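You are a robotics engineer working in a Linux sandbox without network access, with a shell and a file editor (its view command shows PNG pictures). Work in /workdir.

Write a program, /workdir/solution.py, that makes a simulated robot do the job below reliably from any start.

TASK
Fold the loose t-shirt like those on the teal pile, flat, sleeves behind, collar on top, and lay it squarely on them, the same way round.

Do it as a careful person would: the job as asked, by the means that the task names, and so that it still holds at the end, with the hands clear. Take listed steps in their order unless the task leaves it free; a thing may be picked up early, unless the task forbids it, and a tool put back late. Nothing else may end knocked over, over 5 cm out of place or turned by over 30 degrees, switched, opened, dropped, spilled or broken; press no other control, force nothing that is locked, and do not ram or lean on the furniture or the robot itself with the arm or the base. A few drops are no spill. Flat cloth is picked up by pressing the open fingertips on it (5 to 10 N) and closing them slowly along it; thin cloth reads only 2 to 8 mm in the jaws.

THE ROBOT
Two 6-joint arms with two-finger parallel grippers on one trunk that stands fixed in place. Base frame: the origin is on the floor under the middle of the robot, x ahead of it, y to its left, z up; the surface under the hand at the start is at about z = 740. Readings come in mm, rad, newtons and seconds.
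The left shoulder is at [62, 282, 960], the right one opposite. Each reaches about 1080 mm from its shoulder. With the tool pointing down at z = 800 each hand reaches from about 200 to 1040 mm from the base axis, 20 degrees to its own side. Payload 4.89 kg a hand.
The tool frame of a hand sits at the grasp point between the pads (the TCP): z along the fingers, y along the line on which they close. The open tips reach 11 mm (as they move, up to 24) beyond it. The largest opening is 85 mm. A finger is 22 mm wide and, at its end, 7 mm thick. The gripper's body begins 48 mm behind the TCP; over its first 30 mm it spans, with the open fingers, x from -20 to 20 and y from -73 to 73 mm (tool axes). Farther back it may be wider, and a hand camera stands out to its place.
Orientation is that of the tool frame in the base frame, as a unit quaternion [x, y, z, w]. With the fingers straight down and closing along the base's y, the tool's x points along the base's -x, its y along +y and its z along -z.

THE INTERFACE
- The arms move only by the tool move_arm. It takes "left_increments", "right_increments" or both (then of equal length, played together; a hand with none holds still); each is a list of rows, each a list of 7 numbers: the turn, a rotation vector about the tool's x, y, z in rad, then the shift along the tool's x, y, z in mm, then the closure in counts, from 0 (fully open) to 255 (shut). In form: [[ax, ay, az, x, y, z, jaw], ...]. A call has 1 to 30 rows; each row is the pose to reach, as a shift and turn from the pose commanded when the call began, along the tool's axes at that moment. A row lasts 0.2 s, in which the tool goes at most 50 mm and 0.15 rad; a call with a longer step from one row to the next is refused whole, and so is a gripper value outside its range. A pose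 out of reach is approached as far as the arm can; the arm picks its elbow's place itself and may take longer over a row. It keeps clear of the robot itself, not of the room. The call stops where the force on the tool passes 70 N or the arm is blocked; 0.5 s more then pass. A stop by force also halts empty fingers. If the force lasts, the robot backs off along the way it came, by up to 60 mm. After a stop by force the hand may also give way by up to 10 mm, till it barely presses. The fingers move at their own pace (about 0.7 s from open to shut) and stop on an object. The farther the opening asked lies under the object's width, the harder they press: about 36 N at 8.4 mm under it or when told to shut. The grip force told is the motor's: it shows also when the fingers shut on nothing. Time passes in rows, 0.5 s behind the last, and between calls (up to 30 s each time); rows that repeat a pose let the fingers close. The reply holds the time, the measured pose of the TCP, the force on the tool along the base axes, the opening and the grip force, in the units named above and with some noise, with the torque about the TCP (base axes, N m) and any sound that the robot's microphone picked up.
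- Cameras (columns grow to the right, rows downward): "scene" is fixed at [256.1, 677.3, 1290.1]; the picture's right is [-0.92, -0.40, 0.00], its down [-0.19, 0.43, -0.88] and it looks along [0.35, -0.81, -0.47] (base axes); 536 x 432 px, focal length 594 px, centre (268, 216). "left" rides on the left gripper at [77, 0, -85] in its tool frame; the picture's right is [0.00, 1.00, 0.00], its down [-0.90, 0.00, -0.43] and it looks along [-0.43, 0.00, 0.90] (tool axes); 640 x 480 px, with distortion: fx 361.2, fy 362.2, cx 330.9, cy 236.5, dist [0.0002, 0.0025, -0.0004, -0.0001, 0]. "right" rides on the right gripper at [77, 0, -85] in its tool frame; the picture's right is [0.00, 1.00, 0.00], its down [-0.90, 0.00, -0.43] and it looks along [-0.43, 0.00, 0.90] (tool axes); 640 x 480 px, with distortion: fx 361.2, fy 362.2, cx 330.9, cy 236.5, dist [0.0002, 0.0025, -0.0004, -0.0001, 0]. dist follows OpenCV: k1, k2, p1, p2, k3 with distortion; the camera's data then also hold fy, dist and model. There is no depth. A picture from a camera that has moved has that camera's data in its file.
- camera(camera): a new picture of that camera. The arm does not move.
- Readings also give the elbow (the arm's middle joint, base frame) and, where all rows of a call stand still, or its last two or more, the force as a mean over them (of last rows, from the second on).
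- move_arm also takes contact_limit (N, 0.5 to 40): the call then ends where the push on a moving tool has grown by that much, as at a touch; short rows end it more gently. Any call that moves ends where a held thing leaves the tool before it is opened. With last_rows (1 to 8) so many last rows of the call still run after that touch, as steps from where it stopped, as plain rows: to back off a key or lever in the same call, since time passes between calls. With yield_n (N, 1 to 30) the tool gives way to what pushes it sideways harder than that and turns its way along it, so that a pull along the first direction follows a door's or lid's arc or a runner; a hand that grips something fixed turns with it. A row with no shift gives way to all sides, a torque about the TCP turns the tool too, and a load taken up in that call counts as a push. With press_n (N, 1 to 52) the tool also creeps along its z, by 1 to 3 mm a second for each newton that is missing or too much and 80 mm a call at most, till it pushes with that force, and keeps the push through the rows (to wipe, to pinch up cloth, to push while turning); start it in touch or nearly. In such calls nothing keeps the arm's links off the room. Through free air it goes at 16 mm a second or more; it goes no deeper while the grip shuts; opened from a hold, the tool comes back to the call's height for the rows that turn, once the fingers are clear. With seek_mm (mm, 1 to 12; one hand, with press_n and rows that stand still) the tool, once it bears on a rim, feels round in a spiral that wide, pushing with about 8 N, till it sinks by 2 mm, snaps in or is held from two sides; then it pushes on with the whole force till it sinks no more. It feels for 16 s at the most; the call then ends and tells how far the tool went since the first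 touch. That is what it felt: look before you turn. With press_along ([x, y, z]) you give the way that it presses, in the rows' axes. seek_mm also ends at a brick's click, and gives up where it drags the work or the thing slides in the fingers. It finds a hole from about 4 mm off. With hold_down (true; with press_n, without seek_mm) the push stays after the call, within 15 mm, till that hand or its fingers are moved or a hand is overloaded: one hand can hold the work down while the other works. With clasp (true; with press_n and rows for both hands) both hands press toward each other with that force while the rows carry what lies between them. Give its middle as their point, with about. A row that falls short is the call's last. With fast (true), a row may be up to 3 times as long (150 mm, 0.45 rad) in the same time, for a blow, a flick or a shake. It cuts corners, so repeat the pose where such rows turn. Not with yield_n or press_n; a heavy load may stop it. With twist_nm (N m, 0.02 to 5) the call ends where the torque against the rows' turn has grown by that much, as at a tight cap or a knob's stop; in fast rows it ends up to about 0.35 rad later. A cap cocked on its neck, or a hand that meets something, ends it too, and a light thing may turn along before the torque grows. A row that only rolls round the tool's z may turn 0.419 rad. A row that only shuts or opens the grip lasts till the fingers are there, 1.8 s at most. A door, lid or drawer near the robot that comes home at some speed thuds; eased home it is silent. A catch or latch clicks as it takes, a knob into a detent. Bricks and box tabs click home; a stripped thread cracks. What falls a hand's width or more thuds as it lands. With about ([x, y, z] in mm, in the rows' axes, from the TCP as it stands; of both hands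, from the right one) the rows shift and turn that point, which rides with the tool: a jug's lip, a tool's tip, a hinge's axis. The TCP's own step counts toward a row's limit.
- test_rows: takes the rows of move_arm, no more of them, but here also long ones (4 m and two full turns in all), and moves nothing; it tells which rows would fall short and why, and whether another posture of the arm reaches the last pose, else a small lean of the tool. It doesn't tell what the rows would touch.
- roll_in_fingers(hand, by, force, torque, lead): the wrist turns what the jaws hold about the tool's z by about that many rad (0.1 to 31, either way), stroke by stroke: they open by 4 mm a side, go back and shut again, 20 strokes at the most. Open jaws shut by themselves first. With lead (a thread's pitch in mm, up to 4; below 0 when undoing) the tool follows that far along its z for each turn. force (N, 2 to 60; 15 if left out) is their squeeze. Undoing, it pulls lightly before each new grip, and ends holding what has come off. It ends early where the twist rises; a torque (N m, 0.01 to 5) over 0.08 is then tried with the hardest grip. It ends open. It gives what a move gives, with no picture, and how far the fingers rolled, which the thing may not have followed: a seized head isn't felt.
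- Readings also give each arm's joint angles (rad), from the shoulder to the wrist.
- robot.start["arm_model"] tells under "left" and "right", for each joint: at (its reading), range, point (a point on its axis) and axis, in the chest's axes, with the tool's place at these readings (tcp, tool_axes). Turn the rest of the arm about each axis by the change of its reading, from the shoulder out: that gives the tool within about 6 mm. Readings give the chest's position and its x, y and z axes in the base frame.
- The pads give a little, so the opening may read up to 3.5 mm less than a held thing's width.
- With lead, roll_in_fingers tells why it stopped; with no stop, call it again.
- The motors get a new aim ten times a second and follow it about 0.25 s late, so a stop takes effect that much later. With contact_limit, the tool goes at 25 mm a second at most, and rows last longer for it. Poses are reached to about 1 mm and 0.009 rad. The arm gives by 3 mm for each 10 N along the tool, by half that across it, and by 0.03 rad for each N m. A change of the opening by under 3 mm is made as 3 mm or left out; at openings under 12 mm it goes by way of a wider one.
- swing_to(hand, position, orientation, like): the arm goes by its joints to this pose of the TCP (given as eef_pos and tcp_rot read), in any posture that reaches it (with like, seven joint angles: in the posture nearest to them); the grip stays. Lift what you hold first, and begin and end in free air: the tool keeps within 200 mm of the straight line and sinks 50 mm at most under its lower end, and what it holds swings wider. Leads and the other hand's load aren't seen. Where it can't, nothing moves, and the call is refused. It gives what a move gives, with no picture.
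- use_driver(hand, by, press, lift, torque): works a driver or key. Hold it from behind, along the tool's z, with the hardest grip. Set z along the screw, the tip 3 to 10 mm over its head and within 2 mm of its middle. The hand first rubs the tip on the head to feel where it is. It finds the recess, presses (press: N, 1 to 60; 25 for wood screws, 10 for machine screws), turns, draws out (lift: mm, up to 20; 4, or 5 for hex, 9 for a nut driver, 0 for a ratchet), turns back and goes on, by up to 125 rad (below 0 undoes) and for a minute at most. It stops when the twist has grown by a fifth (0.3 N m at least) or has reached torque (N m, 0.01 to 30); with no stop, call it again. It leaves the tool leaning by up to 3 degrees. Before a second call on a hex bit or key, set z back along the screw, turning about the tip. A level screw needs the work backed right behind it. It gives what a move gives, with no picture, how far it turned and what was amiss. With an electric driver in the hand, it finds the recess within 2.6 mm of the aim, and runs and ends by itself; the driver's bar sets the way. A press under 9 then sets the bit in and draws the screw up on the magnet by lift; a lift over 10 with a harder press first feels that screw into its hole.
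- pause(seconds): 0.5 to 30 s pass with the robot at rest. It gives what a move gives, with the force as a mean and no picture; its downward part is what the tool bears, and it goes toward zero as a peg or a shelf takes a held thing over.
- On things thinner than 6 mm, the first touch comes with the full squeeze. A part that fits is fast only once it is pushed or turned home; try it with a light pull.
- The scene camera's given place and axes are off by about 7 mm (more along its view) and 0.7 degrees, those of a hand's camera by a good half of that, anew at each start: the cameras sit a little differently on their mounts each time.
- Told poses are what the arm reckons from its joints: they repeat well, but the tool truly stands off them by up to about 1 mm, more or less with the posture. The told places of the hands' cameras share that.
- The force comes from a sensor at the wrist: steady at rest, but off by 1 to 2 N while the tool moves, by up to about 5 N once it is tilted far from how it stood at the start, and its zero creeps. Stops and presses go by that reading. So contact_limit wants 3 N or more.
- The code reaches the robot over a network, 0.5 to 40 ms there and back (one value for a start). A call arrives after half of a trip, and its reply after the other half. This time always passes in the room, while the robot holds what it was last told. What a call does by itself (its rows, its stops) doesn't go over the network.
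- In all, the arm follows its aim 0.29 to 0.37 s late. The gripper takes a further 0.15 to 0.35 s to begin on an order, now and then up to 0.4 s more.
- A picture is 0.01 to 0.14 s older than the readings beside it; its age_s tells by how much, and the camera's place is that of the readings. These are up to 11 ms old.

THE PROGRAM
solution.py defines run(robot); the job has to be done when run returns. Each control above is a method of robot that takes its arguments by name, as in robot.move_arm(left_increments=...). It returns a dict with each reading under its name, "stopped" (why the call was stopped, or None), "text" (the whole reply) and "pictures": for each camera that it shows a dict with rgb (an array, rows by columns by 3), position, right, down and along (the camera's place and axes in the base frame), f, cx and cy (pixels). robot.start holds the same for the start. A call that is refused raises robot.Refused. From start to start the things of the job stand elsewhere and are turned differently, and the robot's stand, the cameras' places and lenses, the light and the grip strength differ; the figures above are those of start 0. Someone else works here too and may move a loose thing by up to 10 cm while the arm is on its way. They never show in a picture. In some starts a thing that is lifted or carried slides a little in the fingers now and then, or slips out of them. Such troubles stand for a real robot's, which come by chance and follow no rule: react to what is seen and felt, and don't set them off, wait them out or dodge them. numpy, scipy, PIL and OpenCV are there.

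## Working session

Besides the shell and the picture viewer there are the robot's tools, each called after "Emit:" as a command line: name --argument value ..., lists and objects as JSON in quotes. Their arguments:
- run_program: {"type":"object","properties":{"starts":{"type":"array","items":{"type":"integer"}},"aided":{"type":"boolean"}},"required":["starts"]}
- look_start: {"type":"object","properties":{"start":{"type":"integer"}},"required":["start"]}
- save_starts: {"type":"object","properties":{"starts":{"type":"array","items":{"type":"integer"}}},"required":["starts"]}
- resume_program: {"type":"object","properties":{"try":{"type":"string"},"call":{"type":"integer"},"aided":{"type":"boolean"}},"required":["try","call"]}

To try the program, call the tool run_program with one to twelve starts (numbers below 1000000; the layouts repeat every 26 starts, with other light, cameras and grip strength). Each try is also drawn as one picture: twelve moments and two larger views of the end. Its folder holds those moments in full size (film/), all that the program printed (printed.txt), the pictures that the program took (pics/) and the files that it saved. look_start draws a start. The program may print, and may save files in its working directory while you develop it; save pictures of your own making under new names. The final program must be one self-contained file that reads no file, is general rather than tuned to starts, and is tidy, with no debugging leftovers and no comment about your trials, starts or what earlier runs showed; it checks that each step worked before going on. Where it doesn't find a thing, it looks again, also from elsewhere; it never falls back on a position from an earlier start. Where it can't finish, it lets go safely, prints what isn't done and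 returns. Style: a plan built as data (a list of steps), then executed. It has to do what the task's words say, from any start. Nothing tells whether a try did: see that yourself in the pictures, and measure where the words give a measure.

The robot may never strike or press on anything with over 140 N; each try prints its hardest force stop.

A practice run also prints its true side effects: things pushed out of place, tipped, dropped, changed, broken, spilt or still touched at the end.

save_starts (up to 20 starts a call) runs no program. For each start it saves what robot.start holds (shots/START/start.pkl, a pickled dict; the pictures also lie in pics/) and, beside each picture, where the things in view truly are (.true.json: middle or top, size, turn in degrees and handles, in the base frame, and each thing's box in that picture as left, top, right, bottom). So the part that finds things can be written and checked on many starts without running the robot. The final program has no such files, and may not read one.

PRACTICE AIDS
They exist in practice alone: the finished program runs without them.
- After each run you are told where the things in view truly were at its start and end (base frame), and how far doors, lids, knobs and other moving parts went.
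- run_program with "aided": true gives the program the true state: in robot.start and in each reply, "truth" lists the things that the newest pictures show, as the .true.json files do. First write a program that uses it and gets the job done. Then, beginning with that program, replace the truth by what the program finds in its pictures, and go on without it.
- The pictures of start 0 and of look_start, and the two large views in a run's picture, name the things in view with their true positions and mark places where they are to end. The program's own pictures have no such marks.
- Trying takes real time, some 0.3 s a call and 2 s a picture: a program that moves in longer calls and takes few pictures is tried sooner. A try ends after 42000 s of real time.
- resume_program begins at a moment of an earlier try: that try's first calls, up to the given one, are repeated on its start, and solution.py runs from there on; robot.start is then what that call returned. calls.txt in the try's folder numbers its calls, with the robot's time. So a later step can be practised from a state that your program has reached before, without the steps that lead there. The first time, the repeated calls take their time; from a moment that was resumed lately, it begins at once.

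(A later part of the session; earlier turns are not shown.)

```bash
cd /workdir; cat dev/parts/d_job.py
```

```text
# ---------------------------------------------------------------- the job

# A pinch across an edge: the edge's point and outward direction, the jaws' opening, how far
# inside the edge the outer finger lands, and the hand's heading; all in the cloth's frame.
# The hand may tilt toward its camera and dip toward the edge.
Pinch = namedtuple("Pinch", "edge outward opening inset yaw tilt dip", defaults=(0, 0))
Pile = namedtuple("Pile", "frame length width height polygon")

CUFF_JAWS, HEM_JAWS, SHOULDER_JAWS, CREASE_JAWS = (24, 7), (28, 7), (33, 9), (40, 3)
CUFF_AT = 0.67
SHOULDER_AT, SHOULDER_DIP, SHOULDER_PRESS = 81, 7, 8
CUFF_SLACK, HEM_SLACK, COLLAR_SLACK = 25, 11, -24    # cloth that the bend and the pinch take up
LEAN, SWEEP = 30, 30                 # of a hand at a fold's end, and its way out of the cloth
AJAR = 36                            # the opening with which the jaws leave the cloth
SPREAD = 72                          # of each hand from the crease's middle
FACING = {"left": 1, "right": -1}    # which end of the crease each hand holds, at first
CHANGED = {"left": -1, "right": 1}   # and after the quarter turn
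SPRING = 26                          # from the shut fingers to the crease that they let go
# The held line's way onto the pile: how far it is from its end, and how high above the top.
LAY = np.array([(240, 250), (232, 235), (220, 220), (198, 207), (175, 194), (152, 180), (130, 164),
                (107, 145), (85, 125), (63, 102), (42, 78), (26, 58), (12, 40), (4, 28), (0, 20)])
# Stances of two hands that hold one line: their lean along the heading, and how far the left
# and the right one tilt away from each other. The best come first.
UPRIGHT = (0, 10, 10)
FAR_STANCES = ((10, 15, 10), (25, 22, 10), (30, 34, 10), (45, 34, 10), (60, 40, 10), (70, 48, 10))
NEAR_STANCES = [(lean, *tilts) for lean in (0, -15, -30, -45)
                for tilts in ((10, 10), (22, 10), (25, -5), (34, 10))]
EMPTY, HOLDS, HOLDS_ALL = 0.7, 1.4, 4.6     # the jaws' reading: no cloth, some, all the layers
ASTRAY = 45                          # a fold that is off by more than this has failed
TRIES = 4


def eased(start, end, count):
    """Steps from start to end that begin and finish slowly."""
    return [start + (end - start) * (1 - np.cos(np.pi * i / count)) / 2
            for i in range(1, count + 1)]


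def held_point(pinch):
    """Where the shut fingers stand: the inner one stays, the outer one gathers the cloth."""
    return np.array(pinch.edge) - unit(pinch.outward) * (pinch.inset + pinch.opening - 2)


def pinch_pose(frame, pinch, thickness):
    """The pose of the open hand just above the cloth."""
    yaw = frame.yaw + pinch.yaw
    lean = pinch.dip * unit(frame.yaw + pinch.outward + 90) - pinch.tilt * unit(yaw + 90)
    middle = held_point(pinch) + unit(pinch.outward) * (pinch.opening / 2 - 2)
    return tips_at(frame(*middle, thickness + 2), downward(yaw, np.append(lean, 0)), pinch.opening)


def fold_arc(frame, pinch, goal, toward, lean, end_height, rows, twist=0, pull=0):
    """The arc that turns a pinched flap over; a pull first draws the cloth the other way."""
    ahead = frame.direction(toward)
    axis = np.cross(UP, ahead) * lean
    start = frame(*held_point(pinch)) - pull * ahead
    end = frame(*goal) - pull * ahead
    arc = [tips_at(start + pull * (1 - i / 3) * ahead + 4 * i * UP,
                   downward(frame.yaw + pinch.yaw), 0) for i in (1, 2, 3) if pull]
    low = 12 if pull else 2
    for k in np.arange(1, rows + 1) / rows:
        place = start + (end - start) * (1 - np.cos(np.pi * k)) / 2
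        rise = 0.36 * np.linalg.norm(end - start) * np.sin(np.pi * k)
        arc.append(tips_at(place + (rise + low + (end_height - low) * k) * UP,
                           downward(frame.yaw + pinch.yaw + twist * k, axis * k), 0))
    out = SWEEP * ahead + (8 + 17 * np.sin(np.radians(lean))) * UP
    clear = Pose(arc[-1].place + out, arc[-1].turn, AJAR)
    return arc, [clear, raised(clear, 70)._replace(opening=OPEN)]


def line_paths(holders, rows, opening=0):
    """Both hands' poses for rows of the held line's middle, height, heading and stance."""
    paths = {hand: [] for hand in holders}
    for x, y, height, yaw, lean, *tilts in rows:
        at = Frame((x, y), yaw)
        for hand, tilt in zip(SIDE, tilts):
            side = holders[hand]
            turn = (Rotation.from_rotvec(np.radians(lean) * at.direction((0, 1)))
                    * downward(yaw - 90 * side, at.direction((-side * tilt, 0))))
            paths[hand].append(tips_at(at(0, side * SPREAD, height), turn, opening))
    return paths


def turn_rows(start, yaw, stride):
    """Draw the packet along the table while it turns round its middle to a new heading."""
    yaws = np.interp(np.linspace(0, 1, 21), (0.11, 0.87), (start.yaw, yaw))
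    track = start.base((-110, 0)) + (stride * np.cumsum(unit(yaws), 1) + 110 * unit(yaws)).T
    heights = np.append(np.full(len(yaws) - 1, 24), 18)
    return [np.r_[xy, height, a, UPRIGHT] for xy, height, a in zip(track, heights, yaws)]


def stack_rows(start, end, level, far, near):
    """The rows that lift the packet till it hangs, that swing it round and that lay it down."""
    lifted = np.r_[start.base((-60, 0)), level + LAY[0, 1], start.yaw, UPRIGHT]
    lay = [np.r_[end.base((-back, 0)), level + height, end.yaw,
                 near + np.subtract(far, near) * min(back / 200, 1)] for back, height in LAY]
    count = int(max(np.linalg.norm((lay[0] - lifted)[:2]) / 24, abs(end.yaw - start.yaw) / 5))
    return (eased(np.r_[start.origin, 25, start.yaw, UPRIGHT], lifted, 11),
            eased(lifted, lay[0], count) + lay[:1] * 2, lay[1:])


def way_out(row):
    """The rows by which the hands leave a line that they have laid down at this row."""
    return [row + np.r_[ahead * unit(row[3]), up, np.zeros(4)]
            for ahead, up in ((14, 0), (20, 20), (10, 50))]


class Job:
    def __init__(self, robot):
        self.robot, self.arms = robot, Arms(robot)
        self.mounts = {hand: np.zeros(6) for hand in SIDE}
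        self.frame = self.half = self.seen = self.patch = self.pile = self.trail = None

    # ---- looking

    def views(self, hands=SIDE):
        return [View(hand, self.robot.camera(camera=hand)["pictures"][hand], self.mounts)
                for hand in hands]

    def look_from(self, poses):
        self.arms.travel(poses)
        return self.views(poses)

    def look_at_shirt(self, frame, height):
        """Both hands look down on the shirt from the two sides of a frame."""
        for lift, spread in ((330, 140), (400, 170)):
            views = self.look_from({hand: Pose(frame(0, side * spread, lift), downward(
                frame.yaw - 90 * side), OPEN) for hand, side in SIDE.items()})
            try:
                self.patch = Patch(views, frame, height, leave_out=self.pile.polygon)
            except NotSeen:
                continue
            self.seen = self.patch.polygon
            return views
        raise NotSeen("the shirt is not in sight")

    def look_at_length(self, unchanged):
        """See the shirt at its full length again, and keep its frame on hem and collar."""
        before = centroid(self.seen)
        middle = Frame(self.frame.base((self.half[NECK, 0] / 2, 0)), self.frame.yaw)
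        rim = np.vstack([view.edge(2) for view in self.look_at_shirt(middle, 5)])
        rim = rim[polygon_distance(rim, self.seen) < 15]
        shift = centroid(self.seen) - before if unchanged else 0
        self.frame = refit(rim, outline(self.half), Frame(self.frame.origin + shift, self.frame.yaw))

    def look_at_packet(self, place, yaw):
        """See the folded shirt; its frame then lies in its middle and points to the crease."""
        self.look_at_shirt(Frame(place, 0), 14)
        self.frame, length, width = self.patch.squared(yaw)
        if max(abs(length - self.pile.length), abs(width - self.pile.width)) > ASTRAY:
            raise Unfinished("the folded shirt has not the size of those on the pile")

    def find_shirt(self):
        """Find the flat shirt, and with it how the hand cameras sit on their mounts."""
        views = [View(hand, self.robot.start["pictures"][hand], self.mounts) for hand in SIDE]
        for x, y, z in ((520, 0, 1150), (640, 100, 1180), (440, -100, 1180)):
            views += self.look_from({hand: Pose(np.array([x, y + 240.0 * side, z]), downward(
                -90 * side), OPEN) for hand, side in SIDE.items()})
            frame, score = locate_shirt(views)
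            if score < 0.85:
                continue
            views += self.look_from({hand: Pose(frame(230, 160 * side, 230), downward(
                frame.yaw - 30 * side), OPEN) for hand, side in SIDE.items()})
            self.frame, self.half, error = fit_shirt(views, frame, self.mounts)
            if error < 2.5:
                self.seen = self.frame.base(outline(self.half))
                return
            views = []
        raise NotSeen("no flat t-shirt was found")

    def look_at_pile(self, place, back=0, height=360):
        return self.look_from({"right": Pose(np.append(place + [30 - back, 0], TABLE + height),
                                             downward(0, (0, 22 - back / 7, 0)), OPEN)})

    def pile_is_there(self, views):
        """Whether the pile's near corners still are where they were."""
        pile = self.pile
        return all(mismatch(views, pile.polygon, pile.frame(-pile.length / 2, v), pile.height - 17,
                            slack=14) < 0.2 for v in (-pile.width / 2, pile.width / 2))

    def find_pile(self):
        """Find the pile's middle, size and height, and where its collars point."""
        spots = [np.array(xy, float) for xy in ((480, -430), (620, -430), (380, -330))]
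        for spot in ([self.pile.frame.origin] if self.pile else []) + spots:
            first = self.look_at_pile(spot)
            if self.pile and self.pile_is_there(first):
                return
            try:
                frame = Patch(first, Frame(spot, 0), 30, leave_out=self.seen).squared(0)[0]
                views = first + self.look_at_pile(frame.origin,
                                                  -90 if frame.origin[0] < spot[0] else 90)
                height = top_height(views, frame) + 7
                patch = Patch(views, frame, height - 17, 200, self.seen)
                # The chest print lies on the half away from the collar.
                frame, length, width = patch.squared(bearing(frame.origin - patch.print_place()))
            except NotSeen:
                continue
            if 150 < width < length < 330:
                self.pile = Pile(frame, length, width, height, patch.polygon)
                return
        raise NotSeen("the teal pile was not found")

    # ---- taking and carrying cloth

    def pinch(self, pinches, thickness, press):
        """Press the open tips on the cloth and shut them; False if it has moved or is missed."""
        arms, frame = self.arms, self.frame
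        poses = {hand: pinch_pose(frame, pinch, thickness) for hand, pinch in pinches.items()}
        held = {hand: frame(*held_point(pinch)) for hand, pinch in pinches.items()}
        if not arms.travel({hand: raised(pose, 60) for hand, pose in poses.items()}):
            return False
        views = self.views(pinches)
        if any(mismatch(views, self.seen, place, thickness) > 0.2 for place in held.values()):
            return False
        arms.glide({hand: [pose] for hand, pose in poses.items()}, step=32)
        for _ in range(3):
            arms.follow({hand: [arms.aim[hand]] * 3 for hand in poses}, press)
            if all(arms.push(hand) > press / 2 for hand in poses):
                break
        shut = {hand: Pose(np.append(tips_at(held[hand], pose.turn, 0).place[:2],
                                     arms.aim[hand].place[2]), pose.turn, 0)
                for hand, pose in poses.items()}
        arms.follow({hand: [between(arms.aim[hand], shut[hand], min(i / 5, 1))
                            for i in range(1, 7)] for hand in poses}, press)
        self.trail = {hand: [raised(arms.aim[hand], 4)] for hand in poses}
        if all(arms.opening(hand) >= HOLDS for hand in poses):
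            return True
        self.put_back()
        return False

    def carry(self, paths, least=EMPTY):
        """Take the cloth through the poses. If a hand loses it, put it back and return False."""
        arms = self.arms
        for _ in range(3):
            arrived = arms.glide(paths)
            done = 1 + min(np.argmin([np.linalg.norm(pose.place - arms.place(hand))
                                      for pose in path]) for hand, path in paths.items())
            for hand, path in paths.items():
                self.trail[hand] += path[:done]
            if any(arms.opening(hand) < least for hand in paths):
                break
            if arrived:
                return True
            paths = {hand: path[done:] or path[-1:] for hand, path in paths.items()}
        self.put_back()
        return False

    def put_back(self):
        """Go back the way that the cloth came, and let it go there."""
        self.arms.glide({hand: poses[::-1] for hand, poses in self.trail.items()})
        self.arms.let_go(self.trail)

    # ---- folding

    def fold(self, choices, thickness, press):
        """Fold by the first choice in reach; False if it has to be planned anew."""
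        arms = self.arms
        for pinches, moves in choices:
            trial = {}
            for hand, (arc, out) in moves.items():
                pose = pinch_pose(self.frame, pinches[hand], thickness)
                trial[hand] = arms.way_to(hand, raised(pose, 60)) + [pose] + arc + out
            if arms.can_follow(trial):
                break
        else:
            raise OutOfReach("a fold is out of reach")
        if not (self.pinch(pinches, thickness, press)
                and self.carry({hand: arc[:3] for hand, (arc, _) in moves.items()}, HOLDS)
                and self.carry({hand: arc[3:] for hand, (arc, _) in moves.items()})):
            return False
        arms.glide({hand: [arms.aim[hand]._replace(opening=out[0].opening)]
                    for hand, (_, out) in moves.items()})
        arms.glide({hand: out for hand, (_, out) in moves.items()}, step=25)
        return True

    def side_choices(self, side, extra):
        """Ways to fold one side in by its cuff and its hem, the best first."""
        half, line = self.half, self.pile.width / 2 + 2
        along = half[CUFF_TIP] - half[CUFF_LOW]
        outward = bearing(along) + 90
        at_cuff = Pinch((half[CUFF_LOW] + CUFF_AT * along) * [1, side], side * outward,
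                        CUFF_JAWS[0] + 2 * extra, CUFF_JAWS[1] + extra, side * (outward - 90))
        own, other = ("left", "right")[::side]
        for lean, hands, up in product(LEAN * np.array([1, 0.6, 0]), ((own, other), (other, own)),
                                       (22, 36, 50)):
            at_hem = Pinch((up, side * half[HEM, 1]), side * 90, HEM_JAWS[0] + 2 * extra,
                           HEM_JAWS[1] + extra, 180)
            pinches, moves = dict(zip(hands, (at_cuff, at_hem))), {}
            for hand, slack in zip(hands, (CUFF_SLACK, HEM_SLACK)):
                u, v = held_point(pinches[hand])
                moves[hand] = fold_arc(self.frame, pinches[hand], (u, side * (2 * line + slack) - v),
                                       (0, -side), lean, 22 - 2 * side, 12,
                                       twist=1.6 * (side * 90 - pinches[hand].outward))
            yield pinches, moves

    def fold_side(self, side):
        """Fold a side with its sleeve onto the back, to the pile's width."""
        for attempt in range(TRIES):
            folded = self.fold(self.side_choices(side, 2 * attempt), 3, 6)
            self.look_at_length(not folded)
            if (side * self.frame.local(self.seen)[:, 1]).max() < self.pile.width / 2 + ASTRAY:
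                return
        raise Unfinished("a side is not folded in")

    def half_choices(self, extra):
        """Ways to fold the collar end onto the hem by the shoulders, the best first."""
        frame = self.frame
        hem, collar = self.patch.span(frame, 0, 0)[0], frame.local(self.seen)[:, 0].max()
        pinches = {hand: Pinch((self.patch.span(frame, 0, side * SHOULDER_AT)[1],
                                side * SHOULDER_AT), 0, SHOULDER_JAWS[0] + extra,
                               SHOULDER_JAWS[1] + 2 * extra, -90 * side, dip=SHOULDER_DIP)
                   for hand, side in SIDE.items()}
        for share, pull in product((1, 0.6, 0), (0, 35, 70, 105, 140)):
            moves = {}
            for hand, pinch in pinches.items():
                u, v = held_point(pinch)
                moves[hand] = fold_arc(frame, pinch, (hem + collar - u + COLLAR_SLACK, v), (-1, 0),
                                       share * LEAN, 28, 18, pull=pull)
            yield pinches, moves

    def draw_nearer(self, by=60):
        """Pull the strip toward the robot by the middle of its hem."""
        hand = "left" if self.frame.origin[1] > 0 else "right"
        pinch = Pinch((self.patch.span(self.frame, 0, 0)[0], 0), 180, *HEM_JAWS, -90 * SIDE[hand])
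        start = pinch_pose(self.frame, pinch, 3)
        way = [tips_at(self.frame(held_point(pinch)[0] - back, 0, 10), start.turn, 0)
               for back in np.linspace(0, by, 4)]
        if not self.arms.can_follow({hand: self.arms.way_to(hand, start) + way}):
            raise OutOfReach("the collar end is out of reach")
        if self.pinch({hand: pinch}, 3, 6) and self.carry({hand: way}, HOLDS):
            self.arms.let_go([hand])

    def fold_half(self):
        """Fold the collar end onto the hem, which turns the chest up."""
        for attempt in range(TRIES):
            self.frame, length, _ = self.patch.squared(self.frame.yaw)
            if length < self.half[NECK, 0] - ASTRAY:
                break
            try:
                if self.fold(self.half_choices(2 * attempt), 8, SHOULDER_PRESS):
                    return self.look_at_packet(self.frame.base((-length / 4, 0)), self.frame.yaw)
            except OutOfReach:
                self.draw_nearer()
            self.look_at_shirt(self.frame, 5)
        raise Unfinished("the shirt is not folded in half")

    # ---- moving the packet

    def crease_pinches(self, holders, extra):
        """Pinches that scoop up the crease near both its ends, and the frame of the held line."""
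        edge = np.mean([self.patch.span(self.frame, 0, side * SPREAD)[1] for side in (1, -1)])
        pinches = {hand: Pinch((edge, side * SPREAD), 0, CREASE_JAWS[0] + extra, CREASE_JAWS[1],
                               -90 * side, tilt=UPRIGHT[1]) for hand, side in holders.items()}
        return pinches, Frame(self.frame.base((held_point(pinches["left"])[0], 0)), self.frame.yaw)

    def can_carry(self, holders, pinches, rows, laid=True):
        paths = line_paths(holders, rows[::-1 - len(rows) // 25][::-1] + way_out(rows[-1]) * laid, AJAR)
        return self.arms.can_follow({hand: self.arms.way_to(hand, pinch_pose(
            self.frame, pinches[hand], 12)) + paths[hand] for hand in holders})

    def take_crease(self, pinches, least):
        return self.pinch(pinches, 12, 7) and self.carry(
            {hand: [raised(self.arms.aim[hand], by) for by in (12, 25)] for hand in pinches}, least)

    def leave_crease(self, holders, row):
        """Open the hands while they go on along the heading, so that the crease rolls out."""
        paths = line_paths(holders, way_out(row), AJAR)
        self.arms.glide({hand: path[:1] for hand, path in paths.items()}, step=8)
        self.arms.glide({hand: path[1:] for hand, path in paths.items()}, step=25)

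    def plan_turn(self, pinches, start):
        """The first quarter turn that keeps off the pile and is in reach, also for the next hold."""
        ways = (1, -1) if self.frame.origin[1] < 50 else (-1, 1)
        for stride, way, angle in product((10, 7, 4.5), ways, (102, 94, 110)):
            rows = turn_rows(start, way * angle, stride)
            swept = np.vstack([Frame(row, row[3]).base(
                [(u, v) for u in (-220, 75) for v in (-115, 0, 115)]) for row in rows])
            again = line_paths(CHANGED, [np.r_[rows[-1][:3], way * (angle - 6), UPRIGHT]])
            if (polygon_distance(swept, self.pile.polygon).min() > 20
                    and self.can_carry(FACING, pinches, rows)
                    and self.arms.can_follow({hand: self.arms.way_to(hand, pose)
                                              for hand, (pose,) in again.items()})):
                return rows
        raise OutOfReach("the folded shirt can't be turned")

    def turn_packet(self):
        """Draw the packet a quarter turn round, so that the hands can change ends."""
        for attempt in range(TRIES):
            pinches, start = self.crease_pinches(FACING, 4 * attempt)
            rows = self.plan_turn(pinches, start)
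            if self.take_crease(pinches, HOLDS_ALL if attempt < 1 else HOLDS) and self.carry(line_paths(FACING, rows)):
                self.leave_crease(FACING, rows[-1])
                end = Frame(rows[-1], rows[-1][3])
                return self.look_at_packet(end.base((-90, 0)), end.yaw)
            self.look_at_packet(self.frame.origin, self.frame.yaw)
        raise Unfinished("the folded shirt can't be held")

    def plan_stack(self, pinches, start):
        """The way onto the pile, with the first stances in reach at its far and its near end."""
        pile, length = self.pile.frame, self.patch.squared(self.frame.yaw)[1]
        end = Frame(pile.base((SPRING - length / 2, 0)),
                    start.yaw + wrap(pile.yaw + 180 - start.yaw))
        for far in FAR_STANCES:
            lift, swing, _ = stack_rows(start, end, self.pile.height, far, UPRIGHT)
            if not self.can_carry(CHANGED, pinches, lift + swing, laid=False):
                continue
            for near in NEAR_STANCES:
                lay = stack_rows(start, end, self.pile.height, far, near)[2]
                if self.can_carry(CHANGED, pinches, lift + swing + lay):
                    return lift, swing, lay
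        raise OutOfReach("the pile is out of reach")

    def stack(self):
        """Carry the packet the rest of the way round and lay it on the pile."""
        for attempt in range(TRIES):
            self.find_pile()
            pinches, start = self.crease_pinches(CHANGED, 4 * attempt)
            lift, swing, lay = self.plan_stack(pinches, start)
            if (self.take_crease(pinches, HOLDS_ALL if attempt < 2 else HOLDS) and self.carry(line_paths(CHANGED, lift))
                    and self.carry(line_paths(CHANGED, swing))):
                if not self.pile_is_there(self.views()):
                    self.put_back()
                elif self.carry(line_paths(CHANGED, lay)):
                    self.leave_crease(CHANGED, lay[-1])
                    self.arms.glide(line_paths(CHANGED, lay[6:3:-1], AJAR))
                    return
            self.look_at_packet(self.frame.origin, self.frame.yaw)
        raise Unfinished("the folded shirt can't be held")

    def inspect(self):
        """With the hands clear, see that the shirt lies chest up within the pile's edges."""
        pile = self.pile
        self.arms.travel({"left": Pose(np.array([500.0, 150, TABLE + 280]), downward(-90), OPEN)})
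        patch = Patch(self.look_at_pile(pile.frame.origin), pile.frame, pile.height + 15, 200)
        over = abs(pile.frame.local(patch.polygon)).max(0) - [pile.length / 2, pile.width / 2]
        u, v = pile.frame.local(patch.print_place())
        if over.max() > 25 or u > 0 or abs(v) > 25:
            raise Unfinished("the shirt does not lie squarely on the pile")


PLAN = [
    ("find the shirt", Job.find_shirt, ()),
    ("find the pile", Job.find_pile, ()),
    ("fold the left side in", Job.fold_side, (1,)),
    ("fold the right side in", Job.fold_side, (-1,)),
    ("fold the collar end onto the hem", Job.fold_half, ()),
    ("turn the folded shirt", Job.turn_packet, ()),
    ("lay the shirt on the pile", Job.stack, ()),
    ("check that it lies squarely", Job.inspect, ()),
]


def run(robot):
    job = Job(robot)
    for number, (_, step, arguments) in enumerate(PLAN):
        try:
            step(job, *arguments)
        except (Unfinished, robot.Refused) as trouble:
            job.arms.let_go(SIDE)
            print(f"Stopped: {trouble}. Not done: " + "; ".join(s[0] for s in PLAN[number:]))
            return
```

```bash
cd /workdir; cat dev/parts/z_dev.py dev/parts/z_var.py dev/mk.sh dev/pick.py dev/brief.py; ls; ls runs 2>/dev/null | tail -5
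```

```text
# ================================================================ development overlay
import os, re, time
START = int(re.search(r'start(\d+)', os.getcwd()).group(1))
LOG = open('log.txt', 'a')
np.set_printoptions(precision=1, suppress=True, linewidth=200)
def log(*a): print(*a, file=LOG, flush=True)
def state(arms, hands=SIDE):
    r = arms.reading
    return 't=%.1f ' % r['time_s'] + ' '.join(f"{h[0].upper()}{np.round(r[h+'_eef_pos'])} Fz{r[h+'_contact_force'][2]} w{r[h+'_gripper_width']} g{r[h+'_finger_force']}" for h in hands) + ' ' + str(r['stopped'] or '')
_init = View.__init__
def init(s, hand, picture, mounts): _init(s, hand, picture, mounts); s.rgb = picture['rgb']
View.__init__ = init
_follow = Arms.follow
def follow(s, paths, press=None):
    ok = _follow(s, paths, press)
    if not ok or press or any(p[-1].opening == 0 for p in paths.values()): log('  ', 'press' if press else 'move', len(next(iter(paths.values()))), '' if ok else 'NOT ARRIVED ' + s.reading['text'][:200].replace('\n', ' '), state(s, paths))
    return ok
Arms.follow = follow
def can_follow(s, paths):
    try: t = s.robot.test_rows(**s._rows(paths))['text']
    except s.robot.Refused as e: t = 'short: refused ' + str(e)
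    if 'short' in t: log('   no:', t[:140].replace('\n', ' '))
    return 'short' not in t
Arms.can_follow = can_follow
_mis = mismatch
def mismatch(*a, **k):
    m = _mis(*a, **k); log('   mismatch %.2f' % m, *(['pile', '%.2f' % _mis(*a, slack=8), '%.2f' % _mis(*a, slack=4)] if k else [])); return m
def save(name, view, frame, u, v, height):
    _, xy = grid(frame, u, v, 1.0); im = view.sample(view.rgb, xy, height)[::-1, ::-1, ::-1]
    im = np.clip(im * (150 / max(np.percentile(im[..., 1], 30), 60)) ** .7, 0, 255).astype(np.uint8); cv2.imwrite(name + '.png', im)
def true(job, frame):
    if not job.robot.start.get('truth'): return
    for t in job.robot.camera(camera='right').get('truth') or []:
        f = lambda p: np.r_[frame.local(p[:2]), p[2] - 740].round().astype(int).tolist()
        if 'own_corners' in t: log('   TRUE own', [f(p) for p in t['own_corners']], 'neck', f(t['neck']), 'top', t['top_z'] - 740, 'box', [f(p)[:2] for p in t['corners']], 'open', t.get('lies_open'))
        elif t['centre'][2] > 760 and job.pile and frame is job.pile.frame: log('   TRUE pile', f(t['centre']), round(wrap(t['yaw'] + 90 - frame.yaw), 1))
LOOKS, VIEWS = [0], [None]
_views = Job.views
def views(s, *a): VIEWS[0] = _views(s, *a); return VIEWS[0]
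Job.views = views
def looked(plain, flat):
    def look(s, *a):
        try: plain(s, *a)
        finally:
            LOOKS[0] += 1; u = 245 if flat else 0; r = 280 if flat else 170
            save('look%d' % LOOKS[0], VIEWS[0][0], s.frame, (u - r, u + r), (-160, 160), 10 if flat else 20); true(s, s.frame)
            try: log('   sides', *[s.patch.span(s.frame, 1, u + k) for k in ((-220, -110, 0, 100, 190) if flat else (-80, 0, 80))], 'ends', *[s.patch.span(s.frame, 0, v) for v in (80, 52, 0, -52, -80)], 'at', s.frame.origin, round(s.frame.yaw, 1))
            except NotSeen: log('   not seen')
    return look
Job.look_at_length = looked(Job.look_at_length, True); Job.look_at_packet = looked(Job.look_at_packet, False)
_stack = Job.plan_stack
def plan_stack(s, *a):
    r = _stack(s, *a); log('   # far', r[2][0][4:], 'near', r[2][-1][4:]); return r
Job.plan_stack = plan_stack
_turn = Job.plan_turn
def plan_turn(s, *a):
    r = _turn(s, *a); log('   # turn', r[0][:2].round(), '->', r[-1][:4].round()); return r
Job.plan_turn = plan_turn
def traced(name, step):
    def go(job, *a):
        t0 = time.time(); log(name, state(job.arms, ()))
        try: step(job, *a)
        except Unfinished as e: log('   # STOP', e); raise
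        finally:
            if name.startswith('check'): save('end', VIEWS[0][0], job.pile.frame, (-170, 170), (-160, 160), job.pile.height + 22); true(job, job.pile.frame)
        if name == 'find the shirt': log('  ', job.frame.origin, round(job.frame.yaw, 1), job.half.ravel()); true(job, job.frame)
        if name == 'find the pile': log('  ', job.pile.frame.origin, round(job.pile.frame.yaw, 1), np.array(job.pile[1:4])); true(job, job.pile.frame)
        log('   real %.0f' % (time.time() - t0))
    return go
PLAN = [(n, traced(n, s), a) for n, s, a in PLAN]
_pinch = Job.pinch
PINCHES = [0]
def pinch(s, pinches, thickness, press):
    ok = _pinch(s, pinches, thickness, press); PINCHES[0] += 1; ims = []
    for view in VIEWS[0]:
        p = pinches[view.hand]; at = Frame(s.frame.base(p.edge), s.frame.yaw + p.outward)
        _, xy = grid(at, (-80, 40), (-60, 60), .5); im = view.sample(view.rgb, xy, thickness / 2 + 1)[::-1, ::-1, ::-1]
        im = np.clip(im * (130 / np.percentile(im[..., 1], 40)), 0, 255).astype(np.uint8).copy()
        for a, b in ((p.inset - 7, p.inset), (p.inset + p.opening, p.inset + p.opening + 7)): cv2.rectangle(im, (98, int(80 + 2 * a)), (142, int(80 + 2 * b)), (0, 0, 255), 1)
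        cv2.putText(im, '%s %.1f' % (view.hand[0], s.arms.opening(view.hand)), (3, 14), 0, .5, (0, 0, 255), 1); ims.append(im)
    cv2.imwrite('pinch%d.png' % PINCHES[0], np.vstack(ims)); return ok
Job.pinch = pinch
V = START % 12
SHOULDER_AT, SHOULDER_JAWS, SHOULDER_DIP = [(81, (33, 9), 7), (80, (34, 13), 7), (80, (32, 13), 2)][V % 3]
CREASE_JAWS, SPRING = [((40, 3), 26), ((38, 0), 24)][(V // 3) % 2]
log('variant', SHOULDER_AT, SHOULDER_JAWS, SHOULDER_DIP, '|', CREASE_JAWS)
cd /workdir/dev/parts; cat a_geom.py b_see.py c_move.py d_job.py $@ > /workdir/solution.py
# pick.py base layouts... : start numbers with these layouts, one for each variant (START % 12)
import sys
base=int(sys.argv[1]); L=list(map(int,sys.argv[2:])); free=list(range(12)); out=[]
for l in L:
    v=next(v for v in free if v%2==l%2); free.remove(v)
    out.append(next(s for s in range(base,base+160) if s%26==l and s%12==v))
print(out)
import sys,re,glob
run=sys.argv[1]
for d in sorted(glob.glob(f'/workdir/runs/{run}_start*'),key=lambda x:int(x.split('start')[1])):
    out=[]; L=open(d+'/log.txt').read().split('\n'); prev=''
    for l in L:
        w=' '.join(f'{a}{b}/{float(c):.0f}' for a,b,c in re.findall(r'([LR])\[[^\]]*\] Fz\S+ w(\S+) g(\S+)',l))
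        if l.startswith('variant'): out.append(l[8:].replace(', ',','))
        elif l.startswith(('fold','lay','check','smooth','turn')): out.append('\n   '+l.split(' t=')[0][5:16]+':')
        elif 'NOT ARRIVED' in l: out.append('!NA('+w+')')
        elif l.startswith('   move') : out.append('>'+w if not prev.startswith('   move') or not L[L.index(l)+1].startswith('   move') else '')
        elif l.startswith('   no:'): out.append('x')
        elif 'TRUE own' in l and len(out)>1: out.append('top'+re.search(r'top (\d+)',l).group(1))
        elif 'mismatch' in l and float(l.split()[1])>.08: out.append('mm'+l.split()[1])
        elif l.startswith('   #'): out.append(l[4:])
        prev=l
    print(d.split('start')[1],re.sub(' +',' ',' '.join(out)).replace('\n ',' ||' if len(sys.argv)<3 else '\n   '))
dev
pics
runs
shots
solution.py
start0
016_start475
016_start481
016_start497
016_start498
016_start503
```

```bash
cd /workdir; cat dev/mock.py dev/mockall.sh; cat dev/tile.py dev/tops.py
```

```text
"""crude stand-in for the robot: catches coding errors only"""
import sys,json,glob,pickle,numpy as np,cv2,time
sys.path.insert(0,'/workdir/dev'); import kin
from scipy.spatial.transform import Rotation as Rot
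def truth(s):
    T={}
    for f in glob.glob(f'/workdir/shots/{s%26}/pics/*.true.json'):
        for t in json.load(open(f))['things']: T[t['name'],t['centre'][2]>760]=t
    return T['teal t-shirt',False],T.get(('folded teal t-shirt',True))
def un(a): return np.array([np.cos(np.radians(a)),np.sin(np.radians(a))])
HALF=np.array([[0,182],[295,182],[280,220],[384,285],[456,160],[498,52],[488,32],[484,0]],float)
class Mock:
    class Refused(Exception): pass
    def __init__(s,n,fail=()):
        s.st=pickle.load(open(f'/workdir/shots/{n%26}/start.pkl','rb')); s.t=0; s.fail=set(fail); s.npinch=0
        s.p={h:np.array(s.st[h+'_eef_pos']) for h in('left','right')}; s.R={h:Rot.from_quat(s.st[h+'_tcp_rot']) for h in s.p}; s.w={h:85. for h in s.p}
        s.q={h:kin.ARM[h].ik(s.p[h],s.R[h])[0] for h in s.p}; s.held={}; s.notes=[]
        t,pl=truth(n); c=np.array(t['own_corners'])[:,:2]; o=(c[0]+c[1])/2; d=np.array(t['neck'][:2])-o; d/=np.linalg.norm(d)
        m=np.zeros((600,600),np.uint8); cv2.fillPoly(m,[np.int32(np.vstack([HALF[:-1]*[1,-1],HALF[::-1]])+[0,300])],1); v,u=np.nonzero(m)
        s.uv=np.c_[u,v-300.]; s.pts=o+np.outer(u,d)+np.outer(v-300,[-d[1],d[0]]); s.h=2; s.front=False
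        s.pile=(np.array(pl['centre'][:2]),pl['yaw']+90)
        s.start=s.read(); s.start['pictures']={h:s.camera(h)['pictures'][h] for h in s.p}
    def read(s,F=0):
        r={'stopped':None,'text':'','time_s':s.t}
        for h in s.p: r.update({h+'_eef_pos':s.p[h].round(1).tolist(),h+'_tcp_rot':s.R[h].as_quat().tolist(),h+'_gripper_width':max(s.w[h],3.2 if h in s.held else 0),h+'_contact_force':[0,0,F],h+'_finger_force':0})
        return r
    def camera(s,camera):
        h=camera if camera in s.p else 'left'; R=s.R[h]; pos=s.p[h]+R.apply([77,0,-85]); A=R.apply([[0,1,0],[-.9027,0,-.4304],[-.4304,0,.9027]])
        y,x=np.mgrid[:480,:640]; rays=np.stack([(x-320)/360,(y-240)/360,1+0*x],-1)@A
        at=lambda z:pos[:2]+rays[...,:2]*((z-pos[2])/np.minimum(rays[...,2],-.01))[...,None]
        im=np.zeros((480,640,3),np.uint8)+np.uint8([180,170,150]); c,a=s.pile
        for z in(745,760,770,778):
            q=(at(z)-c)@np.array([un(a),un(a+90)]).T; k=(abs(q)<[118,103]).all(-1) if z<775 else (abs(q)<[112,98]).all(-1); im[k]=[40,110,105]
        im[((q[...,0]+30)/12)**2+(q[...,1]/55)**2<1]=220; im[(abs(q[...,0]+75)<8)&(abs(q[...,1])<60)]=200
        for sel,col in((slice(None),[40,110,105]),((abs(s.uv[:,0]-335)<12)&(abs(s.uv[:,1])<55)&s.front,220)):
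            g=np.zeros((800,1000),np.uint8); i=np.int32(np.round((s.pts[sel]+[0,1000])/2)); g[i[:,0],i[:,1]]=1
            xy=(at(740+s.h)+[0,1000])/2; im[cv2.remap(g,np.float32(xy[...,1]),np.float32(xy[...,0]),cv2.INTER_NEAREST)>0]=col
        for yy in(-1,1):
            P=np.array([[xx,yy*(s.w[h]/2+d),zz] for xx in(-11,11) for d,zz in((0,24-13*(s.w[h]/85)**2),(7,24-13*(s.w[h]/85)**2),(0,-40),(35,-50))])-[77,0,-85]
            P=P@np.array([[0,1,0],[-.9027,0,-.4304],[-.4304,0,.9027]]).T; cv2.fillConvexPoly(im,cv2.convexHull(np.int32(P[:,:2]/P[:,2:]*360+[320,240])),(25,25,25))
        return {**s.read(),'pictures':{camera:dict(rgb=im,position=pos.tolist(),right=A[0].tolist(),down=A[1].tolist(),along=A[2].tolist(),f=360,cx=320,cy=240)}}
    def poses(s,h,rows): return [(s.p[h]+s.R[h].apply(r[3:6]),s.R[h]*Rot.from_rotvec(r[:3]),85*(1-r[6]/255)) for r in rows]
    def check(s,inc,sub):
        q=dict(s.q); P={}
        for h,rows in inc.items():
            a=np.vstack([np.zeros(7),rows]); P[h]=s.poses(h,[a[i]+(a[i+1]-a[i])*k/sub for i in range(len(rows)) for k in range(1,sub+1)])
        for i in range(len(P[h])):
            for h in P:
                q[h],e=kin.ARM[h].ik(*P[h][i][:2],q[h])
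                if e>2: return q,f'{h} short row {i//sub} reach {e:.0f}'
            if i%2==0:
                g=kin.gap(q['left'],q['right'])
                if g[0]<0: return q,f'short row {i//sub} arms {g}'
        return q,'every row is in reach'
    def test_rows(s,**k):
        inc={h:k[h+'_increments'] for h in s.p if h+'_increments' in k}
        if any(len(r)>30 for r in inc.values()): s.notes.append('test too long'); raise s.Refused('too many rows')
        return {'text':s.check(inc,2)[1]}
    def pause(s,seconds): s.t+=seconds; return s.read()
    def move_arm(s,press_n=None,**k):
        inc={h:k[h+'_increments'] for h in s.p if h+'_increments' in k}; assert len({len(r) for r in inc.values()})==1
        for h,rows in inc.items():
            a=np.vstack([np.zeros(7),rows]); assert 0<len(rows)<=30 and (a[:,6]>=0).all() and (a[:,6]<=255).all(),a
            assert np.linalg.norm(np.diff(a[:,3:6],axis=0),axis=1).max()<=50,'shift'; R=Rot.from_rotvec(a[:,:3]); assert (R[:-1].inv()*R[1:]).magnitude().max()<=.15,'turn'
        s.q,msg=s.check(inc,1)
        if 'short' in msg: s.notes.append('t%.0f '%s.t+msg)
        s.t+=.2*len(rows)+.5; rel={}
        for h,rows in inc.items():
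            w0=s.w[h]; s.p[h],s.R[h],s.w[h]=s.poses(h,rows)[-1]; s.q[h]=kin.ARM[h].ik(s.p[h],s.R[h],s.q[h])[0]; tip=(s.p[h]+s.R[h].apply([0,0,24]))[:2]
            if w0>1 and s.w[h]<1 and press_n:
                s.npinch+=1
                if s.npinch not in s.fail: s.held[h]=(tip,s.R[h])
            if w0<1 and s.w[h]>1 and h in s.held: rel[h]=(*s.held.pop(h),tip,s.R[h])
        if len(s.held)==2 and not s.front and not press_n and all(s.p[h][2]<785 for h in s.p) and len(rows)<=4:
            T={h:(s.p[h]+s.R[h].apply([0,0,24]))[:2] for h in s.p}; d=T['left']-s.held['left'][0]
            if np.linalg.norm(d)>30: s.pts=s.pts+d; s.held={h:(T[h],s.R[h]) for h in T}
        if len(rel)==2 and s.front:
            (a,_,b,_),(c,_,d,_)=rel.values(); t=np.arctan2(*(d-b)[::-1])-np.arctan2(*(c-a)[::-1])
            s.pts=(s.pts-(a+c)/2)@np.array([[np.cos(t),np.sin(t)],[-np.sin(t),np.cos(t)]])+(b+d)/2; e=(b+d)/2-s.pts.mean(0); s.pts-=16*e/np.linalg.norm(e)
            if np.linalg.norm(s.pts.mean(0)-s.pile[0])<100: s.h=52
        elif len(rel)==2:
            a,_,b,_=min(rel.values(),key=lambda r:np.linalg.norm(r[0]-r[2])); n=(a-b)/np.linalg.norm(a-b); L=np.linalg.norm(a-b)
            if L>30:
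                d=(s.pts-(a+b)/2)@n+(7 if L<250 else 0); s.pts=s.pts-2*np.maximum(d,0)[:,None]*n; s.front=L>250; s.h=12 if s.front else 5
        elif len(rel)==1:
            a,Ra,b,Rb=[*rel.values()][0]; y=lambda R:np.arctan2(*R.apply([0,1,0])[1::-1]); t=y(Rb)-y(Ra)
            s.pts=(s.pts-a)@np.array([[np.cos(t),np.sin(t)],[-np.sin(t),np.cos(t)]])+b
            if np.linalg.norm(s.pts.mean(0)-s.pile[0])<100: s.h=52
        return s.read(press_n or 0)
if __name__=='__main__':
    import os; os.makedirs('/tmp/m',exist_ok=True); src=open('/workdir/solution.py').read()
    for n in map(int,sys.argv[1].split(',')):
        os.makedirs(f'/tmp/m/000_start{n}',exist_ok=True); os.chdir(f'/tmp/m/000_start{n}'); os.system('rm -f log.txt')
        g={}; exec(compile(src,'solution.py','exec'),g); m=Mock(n,map(int,sys.argv[2:])); g['run'](m); c,a=m.pile; q=(m.pts-c)@np.array([un(a),un(a+90)]).T
        print(n,'t=%.0f'%m.t,q.min(0).round(),q.max(0).round(),m.notes,flush=True)
cd /workdir; (python3 dev/mock.py 0,1,2,3,4,5,6,7,8,9,10,11,12 > /tmp/a.txt 2>&1 & python3 dev/mock.py 13,14,15,16,17,18,19,20,21,22,23,24,25 > /tmp/b.txt 2>&1; wait); cat /tmp/a.txt /tmp/b.txt | cut -c1-160 | tail -32
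for s in $(seq 0 25); do echo $s $(sed -n '/^turn/,$p' /tmp/m/000_start$s/log.txt | grep -E '#|no:' | sed 's/.*no:.*arms.*/A/; s/.*no:.*/x/; s/yaw.lean.reach//'); done
import sys,cv2,numpy as np
# tile.py out cols width files...
out,cols,w=sys.argv[1],int(sys.argv[2]),int(sys.argv[3]); ims=[]
for f in sys.argv[4:]:
    im=cv2.imread(f); im=cv2.resize(im,(w,w*3//4),interpolation=cv2.INTER_AREA); cv2.putText(im,f.split('/')[-1][:-4],(3,14),0,.45,(0,0,255),1); ims.append(im)
while len(ims)%cols: ims.append(np.zeros_like(ims[0]))
cv2.imwrite(out,np.vstack([np.hstack(ims[i:i+cols]) for i in range(0,len(ims),cols)]))
import sys,cv2,numpy as np
cols=int(sys.argv[1]); sc=float(sys.argv[2]); ims=[]
for f in sys.argv[3:]:
    im=cv2.imread(f); im=cv2.resize(im,None,fx=sc,fy=sc,interpolation=cv2.INTER_AREA); cv2.putText(im,'/'.join(f.split('/')[-2:])[:-4],(3,im.shape[0]-6),0,.45,(0,0,255),1); ims.append(im)
H=max(i.shape[0] for i in ims);W=max(i.shape[1] for i in ims)
ims=[cv2.copyMakeBorder(i,0,H-i.shape[0],0,W-i.shape[1],0) for i in ims]
while len(ims)%cols: ims.append(np.zeros_like(ims[0]))
cv2.imwrite('/workdir/dev/t.png',np.vstack([np.hstack(ims[i:i+cols]) for i in range(0,len(ims),cols)]))
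```

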